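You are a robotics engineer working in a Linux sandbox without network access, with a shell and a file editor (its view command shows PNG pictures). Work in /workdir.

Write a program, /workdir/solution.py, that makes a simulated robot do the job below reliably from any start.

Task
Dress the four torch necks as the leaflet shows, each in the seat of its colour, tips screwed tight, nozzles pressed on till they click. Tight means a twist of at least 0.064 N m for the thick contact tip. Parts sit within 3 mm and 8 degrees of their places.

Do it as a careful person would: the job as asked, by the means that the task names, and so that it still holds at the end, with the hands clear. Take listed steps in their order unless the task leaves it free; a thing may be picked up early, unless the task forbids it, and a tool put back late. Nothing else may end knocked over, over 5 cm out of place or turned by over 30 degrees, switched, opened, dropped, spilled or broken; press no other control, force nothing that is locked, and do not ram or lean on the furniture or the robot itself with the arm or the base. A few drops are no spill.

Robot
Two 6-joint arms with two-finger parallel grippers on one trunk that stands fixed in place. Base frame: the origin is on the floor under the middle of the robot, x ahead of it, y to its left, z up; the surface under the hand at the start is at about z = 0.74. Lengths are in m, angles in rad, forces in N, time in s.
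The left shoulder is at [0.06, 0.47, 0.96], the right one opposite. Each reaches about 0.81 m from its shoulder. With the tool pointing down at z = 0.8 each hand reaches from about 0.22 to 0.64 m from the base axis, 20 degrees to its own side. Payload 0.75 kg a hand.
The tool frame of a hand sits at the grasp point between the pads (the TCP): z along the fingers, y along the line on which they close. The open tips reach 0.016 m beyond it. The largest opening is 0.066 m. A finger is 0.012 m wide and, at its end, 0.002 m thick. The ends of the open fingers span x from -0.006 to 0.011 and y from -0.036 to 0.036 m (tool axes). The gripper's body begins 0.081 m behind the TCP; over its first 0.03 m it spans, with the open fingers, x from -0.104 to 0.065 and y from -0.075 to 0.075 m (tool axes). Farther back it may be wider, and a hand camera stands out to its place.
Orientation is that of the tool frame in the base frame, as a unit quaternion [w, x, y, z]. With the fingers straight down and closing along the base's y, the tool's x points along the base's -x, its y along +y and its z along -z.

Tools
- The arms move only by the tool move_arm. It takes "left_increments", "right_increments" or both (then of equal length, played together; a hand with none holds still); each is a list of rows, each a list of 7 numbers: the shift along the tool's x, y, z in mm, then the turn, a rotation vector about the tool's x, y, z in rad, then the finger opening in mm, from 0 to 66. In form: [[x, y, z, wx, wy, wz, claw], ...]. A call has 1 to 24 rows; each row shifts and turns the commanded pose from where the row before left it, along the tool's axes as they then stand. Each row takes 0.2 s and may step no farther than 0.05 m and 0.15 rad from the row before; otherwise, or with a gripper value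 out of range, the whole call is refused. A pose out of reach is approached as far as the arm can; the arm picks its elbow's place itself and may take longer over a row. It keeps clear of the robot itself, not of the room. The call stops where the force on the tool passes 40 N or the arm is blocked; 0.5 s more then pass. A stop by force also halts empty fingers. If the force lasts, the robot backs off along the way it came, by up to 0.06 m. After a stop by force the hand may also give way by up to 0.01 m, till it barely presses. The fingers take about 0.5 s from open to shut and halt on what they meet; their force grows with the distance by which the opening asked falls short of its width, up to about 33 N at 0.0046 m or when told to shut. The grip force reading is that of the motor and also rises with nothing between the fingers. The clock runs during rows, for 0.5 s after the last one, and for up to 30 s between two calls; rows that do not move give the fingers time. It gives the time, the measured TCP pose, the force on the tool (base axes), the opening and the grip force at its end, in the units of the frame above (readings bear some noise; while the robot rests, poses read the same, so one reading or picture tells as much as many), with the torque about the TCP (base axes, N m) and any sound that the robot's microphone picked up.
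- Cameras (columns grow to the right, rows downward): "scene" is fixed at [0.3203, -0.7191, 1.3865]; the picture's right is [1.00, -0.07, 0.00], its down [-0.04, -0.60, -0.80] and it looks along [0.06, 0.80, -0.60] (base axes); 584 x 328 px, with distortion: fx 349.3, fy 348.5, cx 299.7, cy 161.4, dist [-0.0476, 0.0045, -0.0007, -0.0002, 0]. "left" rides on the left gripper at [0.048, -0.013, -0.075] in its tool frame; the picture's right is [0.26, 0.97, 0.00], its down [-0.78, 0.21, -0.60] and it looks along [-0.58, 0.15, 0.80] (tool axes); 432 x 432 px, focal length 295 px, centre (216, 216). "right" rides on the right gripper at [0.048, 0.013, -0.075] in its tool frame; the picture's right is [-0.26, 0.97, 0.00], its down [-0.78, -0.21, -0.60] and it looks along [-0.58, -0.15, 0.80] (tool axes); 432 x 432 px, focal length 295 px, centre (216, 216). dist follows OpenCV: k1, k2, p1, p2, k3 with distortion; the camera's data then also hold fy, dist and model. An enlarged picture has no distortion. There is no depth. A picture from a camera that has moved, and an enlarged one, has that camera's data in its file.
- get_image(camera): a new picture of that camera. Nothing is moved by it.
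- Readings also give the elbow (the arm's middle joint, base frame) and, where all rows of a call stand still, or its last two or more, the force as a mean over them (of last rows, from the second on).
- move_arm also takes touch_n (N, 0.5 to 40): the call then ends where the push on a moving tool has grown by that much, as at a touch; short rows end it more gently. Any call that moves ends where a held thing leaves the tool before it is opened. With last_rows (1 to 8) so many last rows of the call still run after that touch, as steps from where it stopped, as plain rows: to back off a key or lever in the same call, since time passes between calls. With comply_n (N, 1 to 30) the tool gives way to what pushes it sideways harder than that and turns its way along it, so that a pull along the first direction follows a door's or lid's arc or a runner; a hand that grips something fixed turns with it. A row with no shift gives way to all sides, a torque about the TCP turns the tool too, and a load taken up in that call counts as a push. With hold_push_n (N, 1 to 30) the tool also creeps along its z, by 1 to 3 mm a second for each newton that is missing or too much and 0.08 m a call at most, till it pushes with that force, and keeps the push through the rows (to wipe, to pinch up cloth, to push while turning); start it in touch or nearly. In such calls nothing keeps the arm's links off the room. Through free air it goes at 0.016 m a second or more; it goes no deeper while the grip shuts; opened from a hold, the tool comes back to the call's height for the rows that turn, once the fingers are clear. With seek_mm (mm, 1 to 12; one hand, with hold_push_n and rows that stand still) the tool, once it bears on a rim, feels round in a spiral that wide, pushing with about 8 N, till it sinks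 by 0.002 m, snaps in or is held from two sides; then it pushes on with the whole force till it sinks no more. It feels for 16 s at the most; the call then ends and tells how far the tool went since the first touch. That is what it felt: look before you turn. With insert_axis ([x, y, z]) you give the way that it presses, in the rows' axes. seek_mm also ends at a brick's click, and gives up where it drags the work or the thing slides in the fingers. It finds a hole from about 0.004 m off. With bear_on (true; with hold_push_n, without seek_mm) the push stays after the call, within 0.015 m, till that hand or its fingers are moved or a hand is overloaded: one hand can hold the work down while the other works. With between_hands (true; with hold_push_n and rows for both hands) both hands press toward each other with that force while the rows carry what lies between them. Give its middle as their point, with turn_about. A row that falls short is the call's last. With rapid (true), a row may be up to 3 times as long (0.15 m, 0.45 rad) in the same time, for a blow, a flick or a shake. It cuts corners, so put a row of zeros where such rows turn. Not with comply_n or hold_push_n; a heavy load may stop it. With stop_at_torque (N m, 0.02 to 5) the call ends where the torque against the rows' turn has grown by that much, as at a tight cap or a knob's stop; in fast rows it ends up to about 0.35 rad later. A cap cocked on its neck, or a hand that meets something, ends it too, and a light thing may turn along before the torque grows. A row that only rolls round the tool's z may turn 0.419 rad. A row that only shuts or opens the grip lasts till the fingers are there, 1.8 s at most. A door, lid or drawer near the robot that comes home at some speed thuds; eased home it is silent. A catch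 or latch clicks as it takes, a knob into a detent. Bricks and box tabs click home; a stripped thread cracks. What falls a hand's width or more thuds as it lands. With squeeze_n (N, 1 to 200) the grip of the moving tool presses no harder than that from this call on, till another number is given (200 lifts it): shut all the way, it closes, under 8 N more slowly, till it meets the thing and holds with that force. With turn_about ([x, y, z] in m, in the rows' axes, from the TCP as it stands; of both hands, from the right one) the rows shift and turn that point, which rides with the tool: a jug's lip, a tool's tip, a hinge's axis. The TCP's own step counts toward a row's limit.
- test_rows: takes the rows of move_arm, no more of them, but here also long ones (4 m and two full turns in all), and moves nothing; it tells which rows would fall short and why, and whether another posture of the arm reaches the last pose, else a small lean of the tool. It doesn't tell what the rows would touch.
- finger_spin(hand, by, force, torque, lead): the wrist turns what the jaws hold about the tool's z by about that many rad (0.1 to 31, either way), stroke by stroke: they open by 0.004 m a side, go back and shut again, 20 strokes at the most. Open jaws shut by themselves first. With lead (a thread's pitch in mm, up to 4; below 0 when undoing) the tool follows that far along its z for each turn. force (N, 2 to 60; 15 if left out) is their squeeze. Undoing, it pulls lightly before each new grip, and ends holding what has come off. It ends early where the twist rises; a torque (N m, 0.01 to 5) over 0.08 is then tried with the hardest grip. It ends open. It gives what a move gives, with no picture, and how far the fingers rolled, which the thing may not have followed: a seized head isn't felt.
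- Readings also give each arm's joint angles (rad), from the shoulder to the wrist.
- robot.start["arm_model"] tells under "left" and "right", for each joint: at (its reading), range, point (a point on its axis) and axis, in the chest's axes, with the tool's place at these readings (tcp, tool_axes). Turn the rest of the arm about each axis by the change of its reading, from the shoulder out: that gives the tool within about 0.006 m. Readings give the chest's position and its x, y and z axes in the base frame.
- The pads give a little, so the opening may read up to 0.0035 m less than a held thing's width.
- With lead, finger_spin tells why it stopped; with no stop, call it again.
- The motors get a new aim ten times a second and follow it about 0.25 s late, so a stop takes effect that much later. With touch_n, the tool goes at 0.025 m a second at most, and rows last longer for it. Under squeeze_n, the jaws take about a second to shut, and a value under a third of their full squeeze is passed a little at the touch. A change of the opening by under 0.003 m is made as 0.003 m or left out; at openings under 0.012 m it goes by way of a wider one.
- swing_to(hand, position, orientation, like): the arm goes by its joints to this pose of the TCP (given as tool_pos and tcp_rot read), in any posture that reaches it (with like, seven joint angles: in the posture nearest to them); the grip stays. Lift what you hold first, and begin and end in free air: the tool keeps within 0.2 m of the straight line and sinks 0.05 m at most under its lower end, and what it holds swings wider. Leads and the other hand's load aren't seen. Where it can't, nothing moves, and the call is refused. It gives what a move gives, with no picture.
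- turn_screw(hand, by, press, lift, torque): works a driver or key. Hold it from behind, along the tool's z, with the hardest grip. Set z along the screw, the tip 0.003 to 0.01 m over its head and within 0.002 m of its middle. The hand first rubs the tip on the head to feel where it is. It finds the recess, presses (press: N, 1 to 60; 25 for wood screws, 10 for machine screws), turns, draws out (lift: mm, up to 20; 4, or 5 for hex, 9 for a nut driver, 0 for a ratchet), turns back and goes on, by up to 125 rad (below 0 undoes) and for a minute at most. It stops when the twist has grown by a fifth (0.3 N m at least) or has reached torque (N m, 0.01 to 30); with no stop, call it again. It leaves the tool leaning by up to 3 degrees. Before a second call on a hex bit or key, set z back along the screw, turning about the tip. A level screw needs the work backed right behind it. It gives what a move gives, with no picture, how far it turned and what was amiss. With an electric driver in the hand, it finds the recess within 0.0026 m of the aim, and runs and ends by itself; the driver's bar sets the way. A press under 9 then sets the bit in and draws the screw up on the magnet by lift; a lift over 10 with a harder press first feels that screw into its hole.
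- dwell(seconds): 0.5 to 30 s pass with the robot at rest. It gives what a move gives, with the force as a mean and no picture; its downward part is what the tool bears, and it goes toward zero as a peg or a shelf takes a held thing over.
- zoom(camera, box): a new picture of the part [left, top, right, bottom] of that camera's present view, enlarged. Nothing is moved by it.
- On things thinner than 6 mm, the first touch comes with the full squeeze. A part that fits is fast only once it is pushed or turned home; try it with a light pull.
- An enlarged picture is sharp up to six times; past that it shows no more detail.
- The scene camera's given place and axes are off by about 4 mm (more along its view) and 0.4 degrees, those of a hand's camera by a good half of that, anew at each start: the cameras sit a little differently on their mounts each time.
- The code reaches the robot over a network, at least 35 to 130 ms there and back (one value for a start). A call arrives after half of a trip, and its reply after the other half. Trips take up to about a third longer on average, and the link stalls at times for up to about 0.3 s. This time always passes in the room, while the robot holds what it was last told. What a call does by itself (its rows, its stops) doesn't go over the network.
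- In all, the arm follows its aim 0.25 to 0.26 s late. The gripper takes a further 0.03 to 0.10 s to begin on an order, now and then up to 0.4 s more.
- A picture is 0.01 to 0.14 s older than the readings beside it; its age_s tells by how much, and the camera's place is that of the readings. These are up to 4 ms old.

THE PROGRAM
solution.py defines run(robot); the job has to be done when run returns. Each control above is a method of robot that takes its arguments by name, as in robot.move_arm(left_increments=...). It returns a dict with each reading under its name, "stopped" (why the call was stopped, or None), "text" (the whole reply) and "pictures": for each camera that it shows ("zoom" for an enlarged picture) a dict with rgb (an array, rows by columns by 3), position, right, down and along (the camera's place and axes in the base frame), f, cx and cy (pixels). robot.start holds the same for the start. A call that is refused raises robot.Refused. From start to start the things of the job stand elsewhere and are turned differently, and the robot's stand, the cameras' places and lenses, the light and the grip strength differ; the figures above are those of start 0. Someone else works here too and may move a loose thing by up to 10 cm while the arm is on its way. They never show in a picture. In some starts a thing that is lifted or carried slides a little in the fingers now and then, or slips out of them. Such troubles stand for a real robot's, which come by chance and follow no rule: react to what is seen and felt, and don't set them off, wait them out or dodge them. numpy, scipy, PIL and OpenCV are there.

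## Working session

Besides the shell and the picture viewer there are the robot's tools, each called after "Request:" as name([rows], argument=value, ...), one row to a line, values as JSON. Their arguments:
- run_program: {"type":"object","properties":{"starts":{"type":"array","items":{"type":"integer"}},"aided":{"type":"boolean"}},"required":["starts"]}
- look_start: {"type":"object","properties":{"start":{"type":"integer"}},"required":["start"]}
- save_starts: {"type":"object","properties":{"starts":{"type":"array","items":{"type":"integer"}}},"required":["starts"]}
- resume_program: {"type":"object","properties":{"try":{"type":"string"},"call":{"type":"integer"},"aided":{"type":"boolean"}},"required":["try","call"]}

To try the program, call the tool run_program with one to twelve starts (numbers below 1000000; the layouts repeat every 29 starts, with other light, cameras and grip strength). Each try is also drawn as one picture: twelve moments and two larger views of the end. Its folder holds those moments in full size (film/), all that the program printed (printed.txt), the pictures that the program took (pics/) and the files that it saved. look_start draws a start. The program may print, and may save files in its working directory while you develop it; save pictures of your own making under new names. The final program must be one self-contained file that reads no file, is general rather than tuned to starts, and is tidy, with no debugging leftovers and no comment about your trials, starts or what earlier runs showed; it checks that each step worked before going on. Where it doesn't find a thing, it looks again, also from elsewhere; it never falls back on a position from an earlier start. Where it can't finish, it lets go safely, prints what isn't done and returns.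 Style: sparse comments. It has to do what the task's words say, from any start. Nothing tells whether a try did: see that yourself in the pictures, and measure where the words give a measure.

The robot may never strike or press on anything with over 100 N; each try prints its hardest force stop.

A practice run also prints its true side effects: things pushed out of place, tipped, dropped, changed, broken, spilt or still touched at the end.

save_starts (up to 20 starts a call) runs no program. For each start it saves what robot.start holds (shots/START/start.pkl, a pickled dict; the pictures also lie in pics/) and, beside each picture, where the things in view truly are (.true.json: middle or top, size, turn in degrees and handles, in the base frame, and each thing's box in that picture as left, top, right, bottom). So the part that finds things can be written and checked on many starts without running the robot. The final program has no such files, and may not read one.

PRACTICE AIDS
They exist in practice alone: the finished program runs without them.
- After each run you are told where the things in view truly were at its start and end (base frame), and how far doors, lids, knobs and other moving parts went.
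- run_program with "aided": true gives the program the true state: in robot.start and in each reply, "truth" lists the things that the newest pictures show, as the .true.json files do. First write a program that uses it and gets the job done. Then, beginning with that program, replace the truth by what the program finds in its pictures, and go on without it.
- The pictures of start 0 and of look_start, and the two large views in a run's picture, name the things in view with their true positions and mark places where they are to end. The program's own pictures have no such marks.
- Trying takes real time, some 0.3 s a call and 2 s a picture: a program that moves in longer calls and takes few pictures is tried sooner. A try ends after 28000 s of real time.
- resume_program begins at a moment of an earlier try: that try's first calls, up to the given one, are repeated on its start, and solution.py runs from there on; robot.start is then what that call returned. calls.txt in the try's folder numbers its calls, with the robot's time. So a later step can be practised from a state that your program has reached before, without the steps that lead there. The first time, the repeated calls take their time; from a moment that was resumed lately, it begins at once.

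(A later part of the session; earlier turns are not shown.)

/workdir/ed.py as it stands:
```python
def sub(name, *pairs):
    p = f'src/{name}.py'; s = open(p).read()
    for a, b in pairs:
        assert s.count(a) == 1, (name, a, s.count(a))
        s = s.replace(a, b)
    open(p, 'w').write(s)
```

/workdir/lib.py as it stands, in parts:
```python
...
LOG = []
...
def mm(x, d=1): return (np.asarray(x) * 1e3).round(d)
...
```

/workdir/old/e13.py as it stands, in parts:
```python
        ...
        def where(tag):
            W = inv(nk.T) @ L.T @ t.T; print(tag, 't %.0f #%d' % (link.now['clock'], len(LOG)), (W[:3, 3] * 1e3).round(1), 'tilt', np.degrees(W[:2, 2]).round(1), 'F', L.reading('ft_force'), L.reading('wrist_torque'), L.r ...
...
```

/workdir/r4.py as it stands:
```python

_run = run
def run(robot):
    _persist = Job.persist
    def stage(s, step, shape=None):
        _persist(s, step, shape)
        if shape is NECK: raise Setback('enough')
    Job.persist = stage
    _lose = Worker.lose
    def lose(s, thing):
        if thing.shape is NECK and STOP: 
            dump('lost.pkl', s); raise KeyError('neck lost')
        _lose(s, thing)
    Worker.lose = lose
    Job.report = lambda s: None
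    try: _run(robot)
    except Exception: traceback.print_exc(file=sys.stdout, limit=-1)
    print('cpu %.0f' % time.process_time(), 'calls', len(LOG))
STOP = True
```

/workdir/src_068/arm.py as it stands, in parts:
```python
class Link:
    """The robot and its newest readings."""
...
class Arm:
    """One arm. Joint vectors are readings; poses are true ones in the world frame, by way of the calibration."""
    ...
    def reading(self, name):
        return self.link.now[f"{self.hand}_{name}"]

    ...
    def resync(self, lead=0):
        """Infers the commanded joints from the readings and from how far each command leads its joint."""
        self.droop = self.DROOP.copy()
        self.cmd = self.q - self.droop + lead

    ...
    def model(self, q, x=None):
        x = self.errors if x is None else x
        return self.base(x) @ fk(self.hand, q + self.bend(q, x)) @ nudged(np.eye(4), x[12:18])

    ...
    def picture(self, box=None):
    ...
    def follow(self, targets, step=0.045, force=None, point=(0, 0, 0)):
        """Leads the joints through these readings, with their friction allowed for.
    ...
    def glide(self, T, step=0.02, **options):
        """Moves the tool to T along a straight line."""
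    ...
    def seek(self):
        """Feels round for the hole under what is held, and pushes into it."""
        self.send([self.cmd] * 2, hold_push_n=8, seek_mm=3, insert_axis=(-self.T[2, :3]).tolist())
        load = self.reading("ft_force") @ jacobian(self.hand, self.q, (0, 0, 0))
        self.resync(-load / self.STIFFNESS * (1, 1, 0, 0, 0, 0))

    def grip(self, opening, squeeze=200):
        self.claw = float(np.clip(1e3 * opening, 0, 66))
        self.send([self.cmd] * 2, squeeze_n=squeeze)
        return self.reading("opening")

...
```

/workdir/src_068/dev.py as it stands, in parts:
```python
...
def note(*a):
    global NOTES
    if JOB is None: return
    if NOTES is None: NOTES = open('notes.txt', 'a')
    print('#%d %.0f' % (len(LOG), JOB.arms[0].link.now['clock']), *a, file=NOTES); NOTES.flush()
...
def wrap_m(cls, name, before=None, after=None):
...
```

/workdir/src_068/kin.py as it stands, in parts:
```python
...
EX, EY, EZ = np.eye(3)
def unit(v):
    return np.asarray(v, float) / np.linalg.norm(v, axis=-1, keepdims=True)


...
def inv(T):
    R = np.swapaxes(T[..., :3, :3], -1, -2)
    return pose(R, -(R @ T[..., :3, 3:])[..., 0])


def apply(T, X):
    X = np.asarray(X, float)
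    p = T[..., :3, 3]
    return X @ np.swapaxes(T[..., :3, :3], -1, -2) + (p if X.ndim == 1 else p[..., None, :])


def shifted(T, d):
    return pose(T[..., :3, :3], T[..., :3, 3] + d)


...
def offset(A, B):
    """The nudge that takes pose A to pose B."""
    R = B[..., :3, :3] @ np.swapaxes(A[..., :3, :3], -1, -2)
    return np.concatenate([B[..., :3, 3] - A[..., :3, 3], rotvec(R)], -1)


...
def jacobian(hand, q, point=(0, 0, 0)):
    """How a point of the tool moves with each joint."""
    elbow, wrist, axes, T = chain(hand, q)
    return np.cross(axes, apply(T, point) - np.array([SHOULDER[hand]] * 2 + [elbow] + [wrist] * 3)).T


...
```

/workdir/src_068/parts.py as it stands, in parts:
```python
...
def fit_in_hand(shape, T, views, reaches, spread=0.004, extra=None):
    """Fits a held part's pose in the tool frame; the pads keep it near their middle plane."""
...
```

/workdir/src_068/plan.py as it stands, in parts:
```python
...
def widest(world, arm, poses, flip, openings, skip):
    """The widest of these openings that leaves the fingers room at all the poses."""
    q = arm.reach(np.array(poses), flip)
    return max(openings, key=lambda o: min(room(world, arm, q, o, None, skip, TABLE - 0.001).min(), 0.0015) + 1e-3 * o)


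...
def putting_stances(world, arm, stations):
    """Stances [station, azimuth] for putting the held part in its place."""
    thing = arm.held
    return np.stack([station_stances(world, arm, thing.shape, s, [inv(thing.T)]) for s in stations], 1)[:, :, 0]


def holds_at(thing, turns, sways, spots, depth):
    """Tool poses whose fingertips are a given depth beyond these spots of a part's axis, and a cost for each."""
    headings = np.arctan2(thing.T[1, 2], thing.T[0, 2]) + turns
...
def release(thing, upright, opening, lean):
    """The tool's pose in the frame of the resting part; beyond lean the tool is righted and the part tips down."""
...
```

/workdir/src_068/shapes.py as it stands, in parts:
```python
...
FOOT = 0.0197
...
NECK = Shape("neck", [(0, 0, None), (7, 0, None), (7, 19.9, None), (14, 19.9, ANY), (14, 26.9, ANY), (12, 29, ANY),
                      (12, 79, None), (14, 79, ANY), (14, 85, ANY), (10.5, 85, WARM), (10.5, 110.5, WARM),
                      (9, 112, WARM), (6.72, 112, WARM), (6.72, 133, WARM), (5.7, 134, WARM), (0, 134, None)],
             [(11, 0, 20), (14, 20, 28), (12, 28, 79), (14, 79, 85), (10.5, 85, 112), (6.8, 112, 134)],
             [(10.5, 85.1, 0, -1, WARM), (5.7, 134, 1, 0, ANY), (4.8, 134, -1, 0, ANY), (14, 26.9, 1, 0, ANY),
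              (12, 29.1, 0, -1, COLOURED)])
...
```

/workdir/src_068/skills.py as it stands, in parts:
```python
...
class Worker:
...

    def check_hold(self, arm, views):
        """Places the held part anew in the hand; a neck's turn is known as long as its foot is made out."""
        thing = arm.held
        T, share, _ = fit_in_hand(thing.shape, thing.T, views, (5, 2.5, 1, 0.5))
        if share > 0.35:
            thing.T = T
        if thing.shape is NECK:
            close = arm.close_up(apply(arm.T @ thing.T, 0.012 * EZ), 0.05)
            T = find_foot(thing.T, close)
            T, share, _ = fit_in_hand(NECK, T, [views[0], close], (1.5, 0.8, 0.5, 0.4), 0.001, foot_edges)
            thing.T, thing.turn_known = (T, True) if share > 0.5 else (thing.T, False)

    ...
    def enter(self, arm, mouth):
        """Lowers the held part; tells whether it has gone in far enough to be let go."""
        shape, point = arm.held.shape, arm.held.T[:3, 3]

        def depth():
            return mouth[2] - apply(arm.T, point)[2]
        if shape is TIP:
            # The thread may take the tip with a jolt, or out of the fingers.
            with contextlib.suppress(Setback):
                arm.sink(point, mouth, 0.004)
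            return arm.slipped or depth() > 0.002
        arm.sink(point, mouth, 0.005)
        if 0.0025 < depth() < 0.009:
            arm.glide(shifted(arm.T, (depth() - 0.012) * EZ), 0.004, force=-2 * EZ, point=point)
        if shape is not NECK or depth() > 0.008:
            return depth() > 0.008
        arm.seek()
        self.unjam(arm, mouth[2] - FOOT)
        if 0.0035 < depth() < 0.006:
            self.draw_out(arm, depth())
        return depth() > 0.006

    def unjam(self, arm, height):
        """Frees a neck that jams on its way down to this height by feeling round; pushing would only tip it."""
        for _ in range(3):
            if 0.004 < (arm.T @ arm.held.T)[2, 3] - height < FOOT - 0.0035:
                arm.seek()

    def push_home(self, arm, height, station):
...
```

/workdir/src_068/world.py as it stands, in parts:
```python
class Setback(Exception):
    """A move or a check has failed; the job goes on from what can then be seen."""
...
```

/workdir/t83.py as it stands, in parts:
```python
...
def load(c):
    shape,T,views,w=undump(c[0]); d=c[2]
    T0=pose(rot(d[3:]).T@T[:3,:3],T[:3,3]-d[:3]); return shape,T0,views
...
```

View /workdir/v/a.jpg

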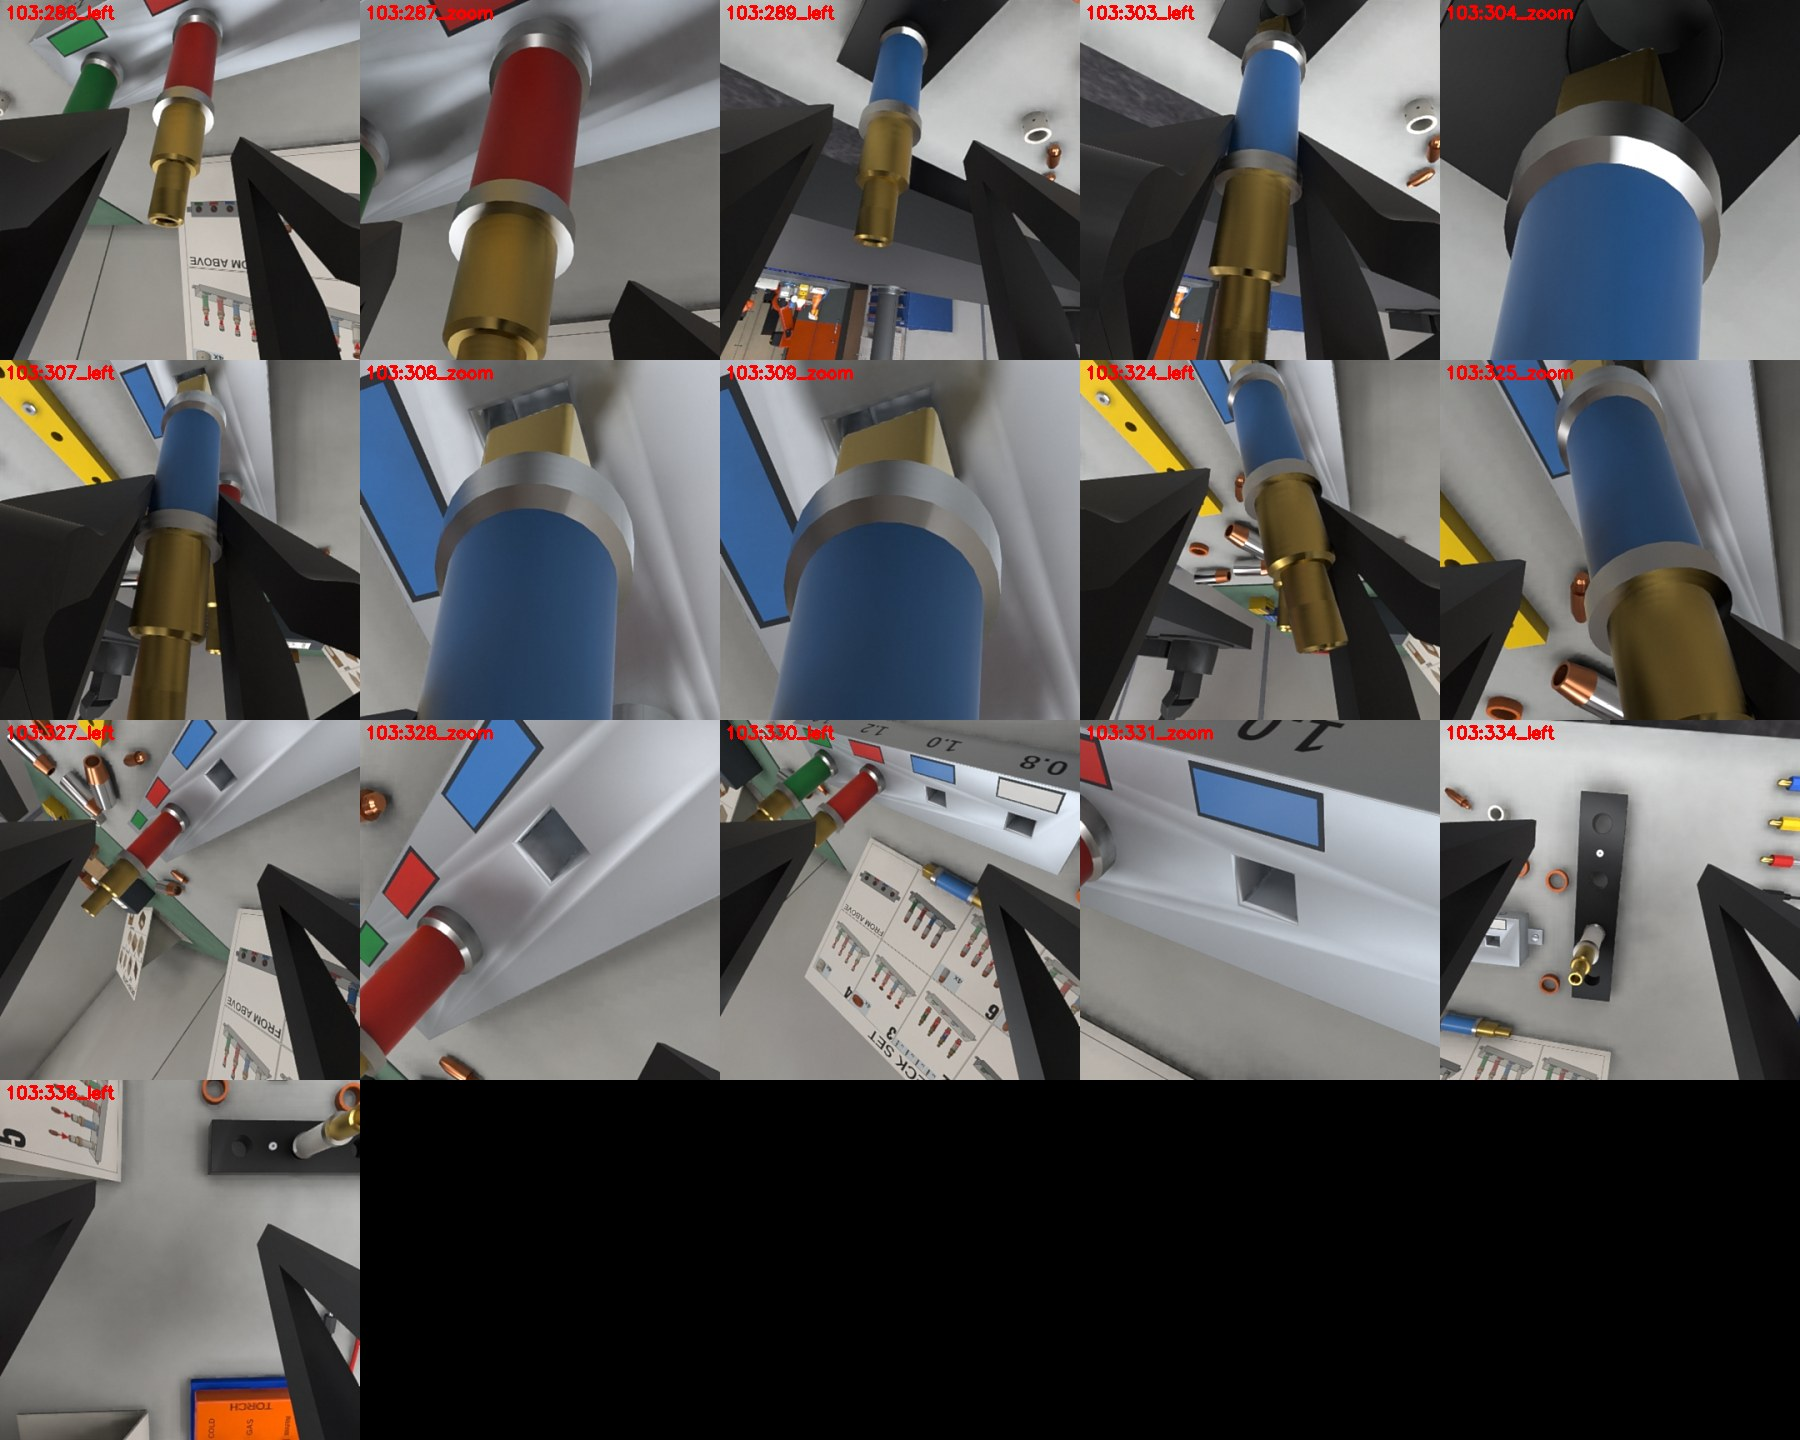

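```bash
cd /workdir && python - <<'E'
from ed import sub
sub('skills',
("""        shape, point = arm.held.shape, arm.held.T[:3, 3]

        def depth():
            return mouth[2] - apply(arm.T, point)[2]
""", """        thing = arm.held
        shape, point = thing.shape, thing.T[:3, 3]

        def depth():
            return mouth[2] - (arm.T @ thing.T)[2, 3]
"""),
("""        \"\"\"Frees a neck that jams on its way down to this height by feeling round; pushing would only tip it.\"\"\"
        for _ in range(3):
            if 0.004 < (arm.T @ arm.held.T)[2, 3] - height < FOOT - 0.0035:
                arm.seek()
""", """        \"\"\"Feels round while a neck jams on its way down to this height; gives how far it is seen to be above it.

        Pushing would only tip it, and the hand's own way tells little, since the neck may slide in the fingers.
        \"\"\"
        for tries in (3, 2, 1, 0):
            self.place_in_hand(arm, [arm.picture()])
            proud = (arm.T @ arm.held.T)[2, 3] - height
            if not (tries and 0.004 < proud < FOOT - 0.0035):
                return proud
            arm.seek()
"""),
("""        if thing.shape is NECK:
            self.unjam(arm, height)
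""", """        if thing.shape is NECK and self.unjam(arm, height) > FOOT - 0.0035:
            arm.glide(shifted(arm.T, FOOT * EZ))
            raise Setback(f"the {thing} has not gone into {station}")
"""),
("""    def check_hold(self, arm, views):
        \"\"\"Places the held part anew in the hand; a neck's turn is known as long as its foot is made out.\"\"\"
        thing = arm.held
        T, share, _ = fit_in_hand(thing.shape, thing.T, views, (5, 2.5, 1, 0.5))
        if share > 0.35:
            thing.T = T
""", """    def place_in_hand(self, arm, views):
        T, share, _ = fit_in_hand(arm.held.shape, arm.held.T, views, (5, 2.5, 1, 0.5))
        if share > 0.35:
            arm.held.T = T

    def check_hold(self, arm, views):
        \"\"\"Places the held part anew in the hand; a neck's turn is known as long as its foot is made out.\"\"\"
        thing = arm.held
        self.place_in_hand(arm, views)
"""))
E
cat > solution.py <<'E'
def run(robot):
    print(robot.start["text"][:1500])
    robot.get_image(camera="left")
    robot.zoom(camera="left", box=[130, 0, 330, 200])
    robot.get_image(camera="scene")
E
```

```text
(no output)
```

Request:
resume_program(try="068_start103", call=282)

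```text
start 103: the program ran to its end; ended at 518 s after 3 calls; force stops 0; side effects: tn neck1 is still touched; picture: runs/069_start103/film.png
truly, at the start (base frame, m): white torch neck middle [0.45, 0.315, 0.811], turned -70.0 degrees; insulator ring middle [0.374, 0.202, 0.745], turned -112.0 degrees; gas diffuser middle [0.388, -0.22, 0.749], turned 86.0 degrees; blue torch neck middle [0.31, 0.315, 0.811], turned -125.0 degrees; insulator ring middle [0.285, -0.111, 0.745], turned -120.0 degrees; gas diffuser middle [0.309, 0.181, 0.749], turned 6.0 degrees; red torch neck middle [0.52, 0.315, 0.811], turned -30.0 degrees; insulator ring middle [0.549, 0.249, 0.745], turned 159.0 degrees; gas diffuser middle [0.478, -0.199, 0.749], turned -91.0 degrees; green torch neck middle [0.38, 0.315, 0.811], turned -90.0 degrees; insulator ring middle [0.389, 0.257, 0.745], turned 167.0 degrees; gas diffuser middle [0.282, 0.019, 0.749], turned -31.0 degrees; thick contact tip middle [0.294, 0.126, 0.746], turned -123.0 degrees; wide gas nozzle middle [0.528, -0.005, 0.754], turned 79.0 degrees; thick contact tip middle [0.553, -0.147, 0.746], turned -148.0 degrees; wide gas nozzle middle [0.357, -0.171, 0.754], turned 174.0 degrees
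truly, at the end (base frame, m): white torch neck middle [0.45, 0.315, 0.811], turned -70.0 degrees; insulator ring middle [0.374, 0.202, 0.745], turned -112.0 degrees; gas diffuser middle [0.388, -0.22, 0.749], turned 86.0 degrees; blue torch neck middle [0.477, 0.105, 0.819], turned -90.0 degrees; insulator ring middle [0.285, -0.111, 0.745], turned -120.0 degrees; gas diffuser middle [0.309, 0.181, 0.749], turned 6.0 degrees; red torch neck middle [0.475, 0.034, 0.819], turned -90.0 degrees; gas diffuser middle [0.478, -0.199, 0.749], turned -91.0 degrees; green torch neck middle [0.475, -0.038, 0.819], turned 90.0 degrees; insulator ring middle [0.389, 0.257, 0.745], turned 167.0 degrees; gas diffuser middle [0.282, 0.019, 0.749], turned -31.0 degrees; thick contact tip middle [0.294, 0.126, 0.746], turned -123.0 degrees; wide gas nozzle middle [0.258, -0.201, 0.754], turned -90.0 degrees; thick contact tip middle [0.553, -0.147, 0.746], turned -148.0 degrees; wide gas nozzle middle [0.357, -0.171, 0.754], turned 174.0 degrees; thick contact tip middle [0.26, 0.085, 0.746], turned 111.0 degrees
clock: 517.2
left_tool_pos: [0.4766, 0.1, 0.8261]
left_tcp_rot: [0.105, 0.861, 0.46, -0.19]
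left_ft_force: [-12.7, 8.4, 8.8]
left_mean force: [-2.26, 2.4, 6.99]
left_wrist_torque: [0.19, 0.2, 0.28]
left_opening: 0.0237
left_grip_force: 28.9
left_joint angles: [0.574, 0.873, 0.0, 1.04, 0.461, 1.264, -1.737]
left_elbow: [0.2852, 0.3251, 1.107]
right_tool_pos: [0.2778, -0.4695, 1.054]
right_tcp_rot: [0.007, 0.003, 1.0, 0.0]
right_ft_force: [0.0, 0.1, -0.3]
right_mean force: [0.02, -0.05, -0.02]
right_wrist_torque: [-0.02, 0.03, 0.01]
right_opening: 0.0659
right_grip_force: 0.1
right_joint angles: [0.003, -0.476, 0.0, 2.047, 0.0, 1.559, 0.007]
right_elbow: [-0.0249, -0.4701, 1.2541]
left joints allow a turn about the tool's z of: [1.222, -4.712]
the left tool went since the first touch: [0.0011, -0.0006, -0.0002]
chest position: [-0.0003, 0.0002, 0.9601]
chest axes: [[1.0, 0.0, 0.0003], [0.0, 1.0, -0.0001], [-0.0003, 0.0001, 1.0]]
```

Request:
resume_program(try="068_start103", call=284)

```text
start 103: the program ran to its end; ended at 520 s after 3 calls; force stops 0; side effects: none; picture: runs/070_start103/film.png
truly, at the start (base frame, m): white torch neck middle [0.45, 0.315, 0.811], turned -70.0 degrees; insulator ring middle [0.374, 0.202, 0.745], turned -112.0 degrees; gas diffuser middle [0.388, -0.22, 0.749], turned 86.0 degrees; blue torch neck middle [0.31, 0.315, 0.811], turned -125.0 degrees; insulator ring middle [0.285, -0.111, 0.745], turned -120.0 degrees; gas diffuser middle [0.309, 0.181, 0.749], turned 6.0 degrees; red torch neck middle [0.52, 0.315, 0.811], turned -30.0 degrees; insulator ring middle [0.549, 0.249, 0.745], turned 159.0 degrees; gas diffuser middle [0.478, -0.199, 0.749], turned -91.0 degrees; green torch neck middle [0.38, 0.315, 0.811], turned -90.0 degrees; insulator ring middle [0.389, 0.257, 0.745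], turned 167.0 degrees; gas diffuser middle [0.282, 0.019, 0.749], turned -31.0 degrees; thick contact tip middle [0.294, 0.126, 0.746], turned -123.0 degrees; wide gas nozzle middle [0.528, -0.005, 0.754], turned 79.0 degrees; thick contact tip middle [0.553, -0.147, 0.746], turned -148.0 degrees; wide gas nozzle middle [0.357, -0.171, 0.754], turned 174.0 degrees
truly, at the end (base frame, m): white torch neck middle [0.45, 0.315, 0.811], turned -70.0 degrees; insulator ring middle [0.374, 0.202, 0.745], turned -112.0 degrees; gas diffuser middle [0.388, -0.22, 0.749], turned 86.0 degrees; blue torch neck middle [0.475, 0.106, 0.819], turned -90.0 degrees; insulator ring middle [0.285, -0.111, 0.745], turned -120.0 degrees; gas diffuser middle [0.309, 0.181, 0.749], turned 6.0 degrees; red torch neck middle [0.475, 0.034, 0.819], turned -90.0 degrees; gas diffuser middle [0.478, -0.199, 0.749], turned -91.0 degrees; green torch neck middle [0.475, -0.038, 0.819], turned 90.0 degrees; insulator ring middle [0.389, 0.257, 0.745], turned 167.0 degrees; gas diffuser middle [0.282, 0.019, 0.749], turned -31.0 degrees; thick contact tip middle [0.294, 0.126, 0.746], turned -123.0 degrees; wide gas nozzle middle [0.258, -0.201, 0.754], turned -90.0 degrees; thick contact tip middle [0.553, -0.147, 0.746], turned -148.0 degrees; wide gas nozzle middle [0.357, -0.171, 0.754], turned 174.0 degrees; thick contact tip middle [0.26, 0.085, 0.746], turned 111.0 degrees
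clock: 519.4
left_tool_pos: [0.48, 0.0961, 0.8258]
left_tcp_rot: [0.113, 0.861, 0.462, -0.179]
left_ft_force: [1.5, -1.1, 0.5]
left_mean force: [0.92, 0.43, 2.24]
left_wrist_torque: [0.03, 0.09, 0.05]
left_opening: 0.0414
left_grip_force: 0.2
left_joint angles: [0.579, 0.873, 0.0, 1.038, 0.452, 1.237, -1.73]
left_elbow: [0.2842, 0.3231, 1.107]
right_tool_pos: [0.2778, -0.4695, 1.054]
right_tcp_rot: [0.007, 0.003, 1.0, 0.0]
right_ft_force: [0.0, 0.1, -0.3]
right_mean force: [0.02, -0.21, -0.09]
right_wrist_torque: [-0.02, 0.03, 0.01]
right_opening: 0.0659
right_grip_force: 0.1
right_joint angles: [0.003, -0.476, 0.0, 2.047, 0.0, 1.559, 0.007]
right_elbow: [-0.0249, -0.4701, 1.2541]
left joints allow a turn about the tool's z of: [1.222, -4.712]
chest position: [-0.0001, 0.0001, 0.9601]
chest axes: [[1.0, 0.0, 0.0], [0.0, 1.0, 0.0], [0.0, 0.0, 1.0]]
```

```bash
cd /workdir; python - <<'E'
import json,cv2,glob,numpy as np
for f in ['068_start103/pics/307_left','068_start103/pics/324_left']:
    d=json.load(open(f'runs/{f}.json')); print({k:d[k] for k in ('position','right','down','along')})
ims=[]
for r in ('069','070'):
    fs=sorted(glob.glob(f'runs/{r}_start103/pics/*.png')); print(fs)
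    for f in fs:
        if 'scene' not in f and 'right' not in f and not f.split('/')[-1].startswith('000'): ims.append(cv2.resize(cv2.imread(f),(432,432)))
ims.append(cv2.imread('runs/068_start103/pics/324_left.png'))
cv2.imwrite('v/a.jpg',np.hstack(ims[-5:]))
E
```

```text
{'position': [0.5059, 0.1743, 0.9017], 'right': [0.9427, -0.326, -0.0713], 'down': [-0.1021, -0.4853, 0.8683], 'along': [-0.3177, -0.8113, -0.4908]}
{'position': [0.5112, 0.1677, 0.9131], 'right': [0.9396, -0.3369, -0.0601], 'down': [-0.1196, -0.4875, 0.8649], 'along': [-0.3206, -0.8055, -0.4983]}
['runs/069_start103/pics/322_left.png', 'runs/069_start103/pics/323_zoom.png', 'runs/069_start103/pics/324_scene.png']
['runs/070_start103/pics/324_left.png', 'runs/070_start103/pics/325_zoom.png', 'runs/070_start103/pics/326_scene.png']
```

View /workdir/v/a.jpg

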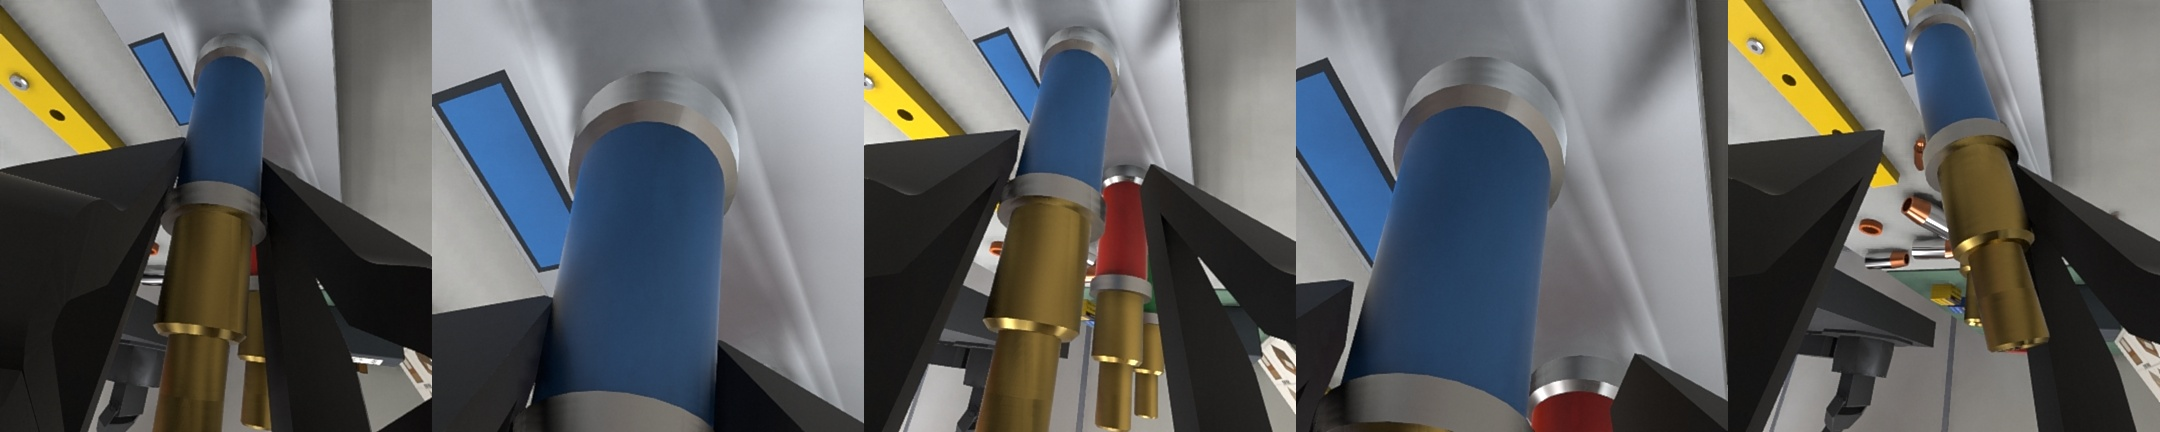

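```bash
cd /workdir && grep -n "^def offset" -A6 src/kin.py; grep -n "WORK_AREA =" src/*.py; python - <<'E'
from ed import sub
sub('arm',
('''    def clamp(self):''', '''    def release(self, opening):
        """Opens the fingers; if the hand then springs aside, it is led back, so that no finger can catch the part."""
        q = self.q
        self.grip(opening)
        if abs(offset(self.model(q), self.T)[1]) > 0.002:
            sprung = np.sign(self.q - q) * (np.abs(self.q - q) > self.DEAD)
            self.cmd = np.where(sprung, self.q - self.droop + sprung * self.SLACK, self.cmd)
            self.follow([q])

    def clamp(self):'''))
sub('skills', ("        arm.grip(widest(self.world, arm, [arm.T], np.sign(arm.q[4]), openings, skip))",
               "        arm.release(widest(self.world, arm, [arm.T], np.sign(arm.q[4]), openings, skip))"))
sub('dev', ("    wrap_m(Arm, 'fit_mount',", """    wrap_m(Arm, 'release', lambda a, o: setattr(a, 'T1', (a.T, len(LOG))), lambda a, r, o: note('  release', mm(o), 'calls', len(LOG) - a.T1[1], mm(offset(a.T1[0], a.T)[:3])))
    wrap_m(Worker, 'unjam', None, lambda s, r, a, h: note('  unjam', r and mm(r)))
    wrap_m(Arm, 'fit_mount',"""))
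E
cat > r8.py <<'E'

def run(robot):
    link = Link(robot); link.now = dict(robot.start, pictures={'left': robot.get_image(camera='left')['pictures']['left']})
    arm = Arm(link, 'left'); arm.claw = 0
    load = arm.reading("ft_force") @ jacobian(arm.hand, arm.q, (0, 0, 0))
    arm.resync(-load / arm.STIFFNESS * (1, 1, 0, 0, 0, 0))
    T0 = arm.T
    _send = Arm.send
    def send(s, *a, **k):
        _send(s, *a, **k); print(mm(offset(T0, s.T)), s.reading('ft_force'), s.reading('opening'))
    Arm.send = send
    arm.glide(arm.T, 0.008, force=0 * EZ)
    arm.release(0.043)
    robot.get_image(camera='left')
    T = arm.T
    arm.glide(shifted(T, 0.045 * unit(-T[:3, 2])))
    robot.get_image(camera='left')
E
./mk r8.py
```

```text
94:def offset(A, B):
95-    """The nudge that takes pose A to pose B."""
96-    R = B[..., :3, :3] @ np.swapaxes(A[..., :3, :3], -1, -2)
97-    return np.concatenate([B[..., :3, 3] - A[..., :3, 3], rotvec(R)], -1)
98-
99-
100-def chain(hand, q):
src/shapes.py:11:WORK_AREA = np.array([(-0.279, -0.435), (0.29, 0.435)])
```

Request:
resume_program(try="068_start103", call=282)

```text
start 103: the program ran to its end; ended at 523 s after 7 calls; force stops 0; side effects: none; picture: runs/071_start103/film.png
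truly, at the start (base frame, m): white torch neck middle [0.45, 0.315, 0.811], turned -70.0 degrees; insulator ring middle [0.374, 0.202, 0.745], turned -112.0 degrees; gas diffuser middle [0.388, -0.22, 0.749], turned 86.0 degrees; blue torch neck middle [0.31, 0.315, 0.811], turned -125.0 degrees; insulator ring middle [0.285, -0.111, 0.745], turned -120.0 degrees; gas diffuser middle [0.309, 0.181, 0.749], turned 6.0 degrees; red torch neck middle [0.52, 0.315, 0.811], turned -30.0 degrees; insulator ring middle [0.549, 0.249, 0.745], turned 159.0 degrees; gas diffuser middle [0.478, -0.199, 0.749], turned -91.0 degrees; green torch neck middle [0.38, 0.315, 0.811], turned -90.0 degrees; insulator ring middle [0.389, 0.257, 0.745], turned 167.0 degrees; gas diffuser middle [0.282, 0.019, 0.749], turned -31.0 degrees; thick contact tip middle [0.294, 0.126, 0.746], turned -123.0 degrees; wide gas nozzle middle [0.528, -0.005, 0.754], turned 79.0 degrees; thick contact tip middle [0.553, -0.147, 0.746], turned -148.0 degrees; wide gas nozzle middle [0.357, -0.171, 0.754], turned 174.0 degrees
truly, at the end (base frame, m): white torch neck middle [0.45, 0.315, 0.811], turned -70.0 degrees; insulator ring middle [0.374, 0.202, 0.745], turned -112.0 degrees; gas diffuser middle [0.388, -0.22, 0.749], turned 86.0 degrees; blue torch neck middle [0.475, 0.106, 0.819], turned -90.0 degrees; insulator ring middle [0.285, -0.111, 0.745], turned -120.0 degrees; gas diffuser middle [0.309, 0.181, 0.749], turned 6.0 degrees; red torch neck middle [0.475, 0.034, 0.819], turned -90.0 degrees; insulator ring middle [0.549, 0.249, 0.745], turned 159.0 degrees; gas diffuser middle [0.478, -0.199, 0.749], turned -91.0 degrees; green torch neck middle [0.475, -0.038, 0.819], turned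 90.0 degrees; insulator ring middle [0.389, 0.257, 0.745], turned 167.0 degrees; gas diffuser middle [0.282, 0.019, 0.749], turned -31.0 degrees; thick contact tip middle [0.294, 0.126, 0.746], turned -123.0 degrees; wide gas nozzle middle [0.258, -0.201, 0.754], turned -90.0 degrees; thick contact tip middle [0.553, -0.147, 0.746], turned -148.0 degrees; wide gas nozzle middle [0.357, -0.171, 0.754], turned 174.0 degrees
[ 0.  -0.5  0.2  3.9 -2.3  1.8] [0.1, 2.4, 8.5] 0.0237
[  4.3  -2.9  -0.7  -5.2 -24.9  10.7] [3.0, -2.8, 1.0] 0.0425
[ 1.1 -0.6  1.5  4.3 -9.8 -4.2] [-2.4, 0.4, -0.5] 0.0425
[ 10.2  16.1  36.2  12.2  -6.6 -13.1] [1.8, -1.3, -2.8] 0.0425
```

```bash
cd /workdir && python - <<'E'
from ed import sub
sub('arm', ("""        q = self.q
        self.grip(opening)
        if abs(offset(self.model(q), self.T)[1]) > 0.002:""", """        q, T = self.q, self.T
        self.grip(opening)
        if abs((inv(T) @ self.T)[1, 3]) > 0.002:"""))
sub('dev', ("mm(offset(a.T1[0], a.T)[:3])))", "mm((inv(a.T1[0]) @ a.T)[:3, 3])))"))
E
./mk r4.py
```

```text
(no output)
```

Request:
run_program(starts=[103,71,73,74])

```text
start 103: the program ran to its end; ended at 564 s after 321 calls; force stops 0; side effects: none; picture: runs/072_start103/film.png
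truly, at the start (base frame, m): white torch neck middle [0.45, 0.315, 0.811], turned -70.0 degrees; insulator ring middle [0.374, 0.202, 0.745], turned -112.0 degrees; gas diffuser middle [0.388, -0.22, 0.749], turned 86.0 degrees; blue torch neck middle [0.31, 0.315, 0.811], turned -125.0 degrees; insulator ring middle [0.285, -0.111, 0.745], turned -120.0 degrees; gas diffuser middle [0.309, 0.181, 0.749], turned 6.0 degrees; red torch neck middle [0.52, 0.315, 0.811], turned -30.0 degrees; insulator ring middle [0.549, 0.249, 0.745], turned 159.0 degrees; gas diffuser middle [0.478, -0.199, 0.749], turned -91.0 degrees; green torch neck middle [0.38, 0.315, 0.811], turned -90.0 degrees; insulator ring middle [0.389, 0.257, 0.745], turned 167.0 degrees; gas diffuser middle [0.282, 0.019, 0.749], turned -31.0 degrees; thick contact tip middle [0.294, 0.126, 0.746], turned -123.0 degrees; wide gas nozzle middle [0.528, -0.005, 0.754], turned 79.0 degrees; thick contact tip middle [0.553, -0.147, 0.746], turned -148.0 degrees; wide gas nozzle middle [0.357, -0.171, 0.754], turned 174.0 degrees
truly, at the end (base frame, m): white torch neck middle [0.475, 0.178, 0.819], turned -90.0 degrees; insulator ring middle [0.374, 0.202, 0.745], turned -112.0 degrees; gas diffuser middle [0.388, -0.22, 0.749], turned 86.0 degrees; blue torch neck middle [0.475, 0.106, 0.819], turned -89.0 degrees; insulator ring middle [0.285, -0.111, 0.745], turned -120.0 degrees; gas diffuser middle [0.309, 0.181, 0.749], turned 6.0 degrees; red torch neck middle [0.475, 0.034, 0.819], turned -90.0 degrees; insulator ring middle [0.549, 0.249, 0.745], turned 159.0 degrees; gas diffuser middle [0.478, -0.199, 0.749], turned -91.0 degrees; green torch neck middle [0.475, -0.038, 0.819], turned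 90.0 degrees; insulator ring middle [0.389, 0.257, 0.745], turned 167.0 degrees; gas diffuser middle [0.282, 0.019, 0.749], turned -31.0 degrees; thick contact tip middle [0.294, 0.126, 0.746], turned -123.0 degrees; wide gas nozzle middle [0.518, -0.098, 0.754], turned -15.0 degrees; thick contact tip middle [0.553, -0.147, 0.746], turned -148.0 degrees; wide gas nozzle middle [0.357, -0.171, 0.754], turned 174.0 degrees
giving up: enough
cpu 219 calls 321

start 71: the program ran to its end; ended at 2127 s after 960 calls; force stops 0; side effects: none; picture: runs/072_start71/film.png
truly, at the start (base frame, m): white torch neck middle [0.5, 0.265, 0.811], turned -70.0 degrees; insulator ring middle [0.366, 0.383, 0.745], turned 33.0 degrees; gas diffuser middle [0.611, 0.003, 0.749], turned -115.0 degrees; blue torch neck middle [0.36, 0.265, 0.811], turned -125.0 degrees; insulator ring middle [0.41, 0.19, 0.745], turned -10.0 degrees; gas diffuser middle [0.296, 0.074, 0.749], turned -64.0 degrees; red torch neck middle [0.57, 0.265, 0.811], turned -30.0 degrees; insulator ring middle [0.62, 0.082, 0.745], turned -18.0 degrees; gas diffuser middle [0.534, -0.216, 0.749], turned -92.0 degrees; green torch neck middle [0.43, 0.265, 0.811], turned -90.0 degrees; insulator ring middle [0.352, -0.037, 0.745], turned -80.0 degrees; gas diffuser middle [0.605, -0.232, 0.749], turned 86.0 degrees; thick contact tip middle [0.3, -0.01, 0.746], turned -63.0 degrees; wide gas nozzle middle [0.442, -0.134, 0.754], turned 165.0 degrees; thick contact tip middle [0.361, -0.155, 0.746], turned 164.0 degrees; wide gas nozzle middle [0.462, 0.0, 0.754], turned -170.0 degrees
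truly, at the end (base frame, m): white torch neck middle [0.525, 0.128, 0.819], turned -90.0 degrees; insulator ring middle [0.366, 0.383, 0.745], turned 33.0 degrees; gas diffuser middle [0.33, 0.189, 0.749], turned -113.0 degrees; blue torch neck middle [0.36, 0.265, 0.811], turned -125.0 degrees; gas diffuser middle [0.296, 0.074, 0.749], turned -64.0 degrees; red torch neck middle [0.508, 0.281, 0.778], turned 79.0 degrees; green torch neck middle [0.525, -0.088, 0.819], turned 90.0 degrees; thick contact tip middle [0.3, -0.01, 0.746], turned -63.0 degrees; wide gas nozzle middle [0.468, 0.385, 0.754], turned -150.0 degrees; thick contact tip middle [0.319, 0.142, 0.746], turned 17.0 degrees; wide gas nozzle middle [0.423, -0.299, 0.754], turned -70.0 degrees; thick contact tip middle [0.475, 0.099, 0.746], turned 60.0 degrees; wide gas nozzle middle [0.372, -0.235, 0.754], turned -50.0 degrees; yellow roll box middle [0.335, -0.44, 0.755], turned -82.0 degrees; blue hose plug middle [0.295, 0.49, 0.747], turned -180.0 degrees; blue tip box middle [0.33, -0.538, 0.752], turned -96.0 degrees
setback: the red neck has slipped
setback: a neck is missing
setback: a neck is missing
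setback: a neck is missing
setback: a neck is missing
setback: a neck is missing
setback: a neck is missing
setback: a neck is missing
giving up: a neck is missing
cpu 640 calls 960

start 73: the program ran to its end; ended at 726 s after 416 calls; force stops 0; side effects: none; picture: runs/072_start73/film.png
truly, at the start (base frame, m): white torch neck middle [0.5, 0.265, 0.811], turned -70.0 degrees; insulator ring middle [0.45, -0.104, 0.745], turned 147.0 degrees; gas diffuser middle [0.296, -0.065, 0.749], turned 113.0 degrees; blue torch neck middle [0.36, 0.265, 0.811], turned -125.0 degrees; insulator ring middle [0.614, 0.127, 0.745], turned 76.0 degrees; gas diffuser middle [0.595, -0.08, 0.749], turned 9.0 degrees; red torch neck middle [0.57, 0.265, 0.811], turned -30.0 degrees; insulator ring middle [0.422, -0.156, 0.745], turned -88.0 degrees; gas diffuser middle [0.61, -0.277, 0.749], turned 108.0 degrees; green torch neck middle [0.43, 0.265, 0.811], turned -90.0 degrees; insulator ring middle [0.558, -0.241, 0.745], turned -135.0 degrees; gas diffuser middle [0.629, -0.135, 0.749], turned -80.0 degrees; thick contact tip middle [0.337, -0.034, 0.746], turned -102.0 degrees; wide gas nozzle middle [0.295, -0.13, 0.754], turned -46.0 degrees; thick contact tip middle [0.363, -0.156, 0.746], turned -128.0 degrees; wide gas nozzle middle [0.319, -0.221, 0.754], turned -1.0 degrees
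truly, at the end (base frame, m): white torch neck middle [0.525, 0.128, 0.819], turned -90.0 degrees; insulator ring middle [0.45, -0.104, 0.745], turned 147.0 degrees; gas diffuser middle [0.296, -0.065, 0.749], turned 113.0 degrees; blue torch neck middle [0.525, 0.056, 0.819], turned -90.0 degrees; insulator ring middle [0.31, 0.129, 0.745], turned 77.0 degrees; gas diffuser middle [0.329, -0.093, 0.749], turned 6.0 degrees; red torch neck middle [0.525, -0.016, 0.819], turned -90.0 degrees; insulator ring middle [0.422, -0.156, 0.745], turned -88.0 degrees; gas diffuser middle [0.61, -0.277, 0.749], turned 108.0 degrees; green torch neck middle [0.525, -0.088, 0.819], turned 91.0 degrees; insulator ring middle [0.558, -0.241, 0.745], turned -135.0 degrees; gas diffuser middle [0.629, -0.135, 0.749], turned -80.0 degrees; thick contact tip middle [0.337, -0.034, 0.746], turned -102.0 degrees; wide gas nozzle middle [0.295, -0.13, 0.754], turned -46.0 degrees; wide gas nozzle middle [0.319, -0.221, 0.754], turned -1.0 degrees; thick contact tip middle [0.42, -0.097, 0.746], turned 168.0 degrees
giving up: enough
cpu 222 calls 416

start 74: the program ran to its end; ended at 664 s after 356 calls; force stops 0; side effects: none; picture: runs/072_start74/film.png
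truly, at the start (base frame, m): white torch neck middle [0.45, 0.315, 0.811], turned -70.0 degrees; insulator ring middle [0.374, 0.202, 0.745], turned -112.0 degrees; gas diffuser middle [0.388, -0.22, 0.749], turned 86.0 degrees; blue torch neck middle [0.31, 0.315, 0.811], turned -125.0 degrees; insulator ring middle [0.285, -0.112, 0.745], turned -120.0 degrees; gas diffuser middle [0.31, 0.181, 0.749], turned 6.0 degrees; red torch neck middle [0.52, 0.315, 0.811], turned -30.0 degrees; insulator ring middle [0.549, 0.249, 0.745], turned 159.0 degrees; gas diffuser middle [0.478, -0.199, 0.749], turned -91.0 degrees; green torch neck middle [0.38, 0.315, 0.811], turned -90.0 degrees; insulator ring middle [0.389, 0.257, 0.745], turned 167.0 degrees; gas diffuser middle [0.282, 0.019, 0.749], turned -31.0 degrees; thick contact tip middle [0.295, 0.125, 0.746], turned -123.0 degrees; wide gas nozzle middle [0.528, -0.005, 0.754], turned 79.0 degrees; thick contact tip middle [0.553, -0.147, 0.746], turned -148.0 degrees; wide gas nozzle middle [0.357, -0.171, 0.754], turned 174.0 degrees
truly, at the end (base frame, m): white torch neck middle [0.475, 0.178, 0.819], turned -91.0 degrees; insulator ring middle [0.374, 0.202, 0.745], turned -112.0 degrees; gas diffuser middle [0.388, -0.22, 0.749], turned 86.0 degrees; blue torch neck middle [0.475, 0.106, 0.819], turned -90.0 degrees; insulator ring middle [0.285, -0.112, 0.745], turned -120.0 degrees; gas diffuser middle [0.31, 0.181, 0.749], turned 6.0 degrees; red torch neck middle [0.475, 0.034, 0.819], turned -90.0 degrees; insulator ring middle [0.549, 0.249, 0.745], turned 159.0 degrees; gas diffuser middle [0.478, -0.199, 0.749], turned -91.0 degrees; green torch neck middle [0.475, -0.038, 0.819], turned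 89.0 degrees; insulator ring middle [0.389, 0.257, 0.745], turned 167.0 degrees; gas diffuser middle [0.282, 0.019, 0.749], turned -31.0 degrees; thick contact tip middle [0.295, 0.125, 0.746], turned -123.0 degrees; wide gas nozzle middle [0.28, -0.218, 0.754], turned 89.0 degrees; thick contact tip middle [0.553, -0.147, 0.746], turned -148.0 degrees; wide gas nozzle middle [0.357, -0.171, 0.754], turned 174.0 degrees
giving up: enough
cpu 200 calls 356
```

```bash
cd /workdir; for s in 103 71 73 74; do echo == $s; grep -h "PUT\|seek\|unjam\|release\|SETBACK\|confirm\|UNSEEN" runs/072_start$s/notes.txt | cut -c1-110 | sed 's/^#[0-9]* [0-9]* *//' | awk '/^PUT/{printf "\n"} {printf "%s | ", $0}' | sed 's/ F \[[^]]*\]//g; s/ q \[[^]]*\]//g' | cut -c1-330; echo; done
```

```text
== 103
release 18.0 calls 1 [ 0.6  1.1 -0.1] | 
PUT green neck the green seat left az 180 | unjam 1.2 | release 42.0 calls 1 [-0.7 -0.1 -0.8] | confirm green neck 0.89/974 proud 0.2 home True | 
PUT red neck the holder left az 260 | unjam 1.4 | release 42.0 calls 1 [-0.1 -0.1  0.3] | confirm red neck 0.85/955 proud 0.83 home True | 
PUT red neck the red seat left az 0 | unjam 0.4 | release 42.0 calls 1 [ 1.4 -0.7  0.7] | confirm red neck 0.86/961 proud -0.35 home True | 
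PUT blue neck the blue seat left az 180 | unjam 0.9 | release 42.0 calls 1 [ 0.4 -1.2  1.1] | confirm blue neck 0.86/950 proud 0.38 home True | 
PUT white neck the white seat left az 0 | unjam 0.2 | release 42.0 calls 1 [-1.6  0.1  0.2] | confirm white neck 0.67/981 proud 1.02 home True | !! SETBACK enough < stage work run run <module> | 

== 71
release 36.2 calls 1 [ 0.1 -0.   0.1] | release 42.2 calls 1 [0.4 0.8 1.7] | release 42.2 calls 1 [ 1.4 -0.   1.4] | release 42.2 calls 1 [ 3.5 -1.2  0.4] | release 34.2 calls 1 [0.7 1.5 0.4] | 
PUT white neck the white seat left az 0 | seek [  0.8  -1.4 -17.6] | unjam 0.2 | unjam 0.2 | release 42.0 calls 1 [-0.1  0.  -0. ] | confirm white neck 0.74/944 proud 0.36 home True | 
PUT green neck the holder left az 170 | unjam 1.5 | release 42.0 calls 1 [-1.8 -1.7  0.1] | confirm green neck 0.85/896 proud 0.41 home True | 
PUT green neck the green seat left az 180 | unjam 0.8 | release 42.0 calls 1 [-4.3 -0.1 -0.1] | confirm green neck 0.90/819 proud -0.27 home True | 
PUT red neck the holder left az 330 | !! SETBACK the red neck has slipped < send follow travel put next_neck | UNSEEN neck 0.11/705 proud 0.0 home False | UNSEEN neck 0.05/481 proud 0.0 home False | UNSEEN neck 0.14/651 proud 0.0 home False | UNSEEN neck 0.23/785 proud 0.0 home False | UNSEEN neck 0.23/801 proud 0.0 home False |

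== 73
release 44.0 calls 1 [1.1 0.3 1.2] | release 42.3 calls 1 [-0.2 -0.5  0. ] | release 34.2 calls 1 [ 1.9 -0.3  0.7] | 
PUT white neck the white seat left az 0 | seek [ -0.3  -0.4 -20.3] | unjam -0.3 | unjam -0.2 | release 42.0 calls 1 [0.5 1.8 0.1] | confirm white neck 0.64/927 proud 0.04 home True | 
PUT green neck the holder left az 180 | unjam 0.9 | release 42.0 calls 1 [-1.2 -1.3 -0.1] | confirm green neck 0.78/892 proud -0.06 home True | 
PUT green neck the green seat left az 180 | seek [  0.1  -0.1 -17.7] | unjam 0.4 | unjam 0.4 | release 42.0 calls 1 [0.3 0.9 0.1] | confirm green neck 0.80/864 proud -0.41 home True | 
PUT red neck the holder left az 245 | unjam -0.6 | release 42.0 calls 1 [ 0.1 -0.1  0.1] | confirm red neck 0.80/879 proud -0.66 home True | 
PUT red neck the red seat left az 0 | seek [  2.5  -2.6 -18.4] | unjam 0.0 | unjam 0.1 | release 42.0 calls 1 [4.3 0.8 0.5] | confirm red neck 0.81/796 proud -0.44 home True | 
PUT blue neck the blue seat left az 180 | unjam 0.2 | release 42.0 calls 1 [ 0.2 -0.7  0.2] | confirm blue neck 0.82/915 proud -0.13 home True | !! SETBACK enough < stage work run run <module> | 

== 74
release 42.0 calls 1 [0.3 0.  0.4] | release 18.0 calls 1 [ 0.1 -0.2  0.6] | 
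PUT green neck the green seat left az 180 | seek [  0.8  -3.9 -19. ] | unjam -0.2 | unjam -0.0 | release 42.0 calls 1 [-0.8  0.9 -0.8] | confirm green neck 0.79/882 proud -0.06 home True | 
PUT red neck the holder left az 260 | unjam 0.8 | release 42.0 calls 1 [-0.6  1.4  1.5] | confirm red neck 0.85/945 proud 0.77 home True | 
PUT red neck the red seat left az 0 | unjam 1.0 | release 42.0 calls 1 [-0.9 -0.5  0.3] | confirm red neck 0.91/957 proud 0.66 home True | 
PUT blue neck the blue seat left az 180 | unjam 0.4 | release 42.0 calls 1 [ 0.5 -1.   0.8] | confirm blue neck 0.87/947 proud 0.46 home True | 
PUT white neck the white seat left az 0 | unjam -0.2 | release 42.0 calls 1 [ 0.5 -0.1  0.5] | confirm white neck 0.73/945 proud 0.46 home True | !! SETBACK enough < stage work run run <module> | 
```

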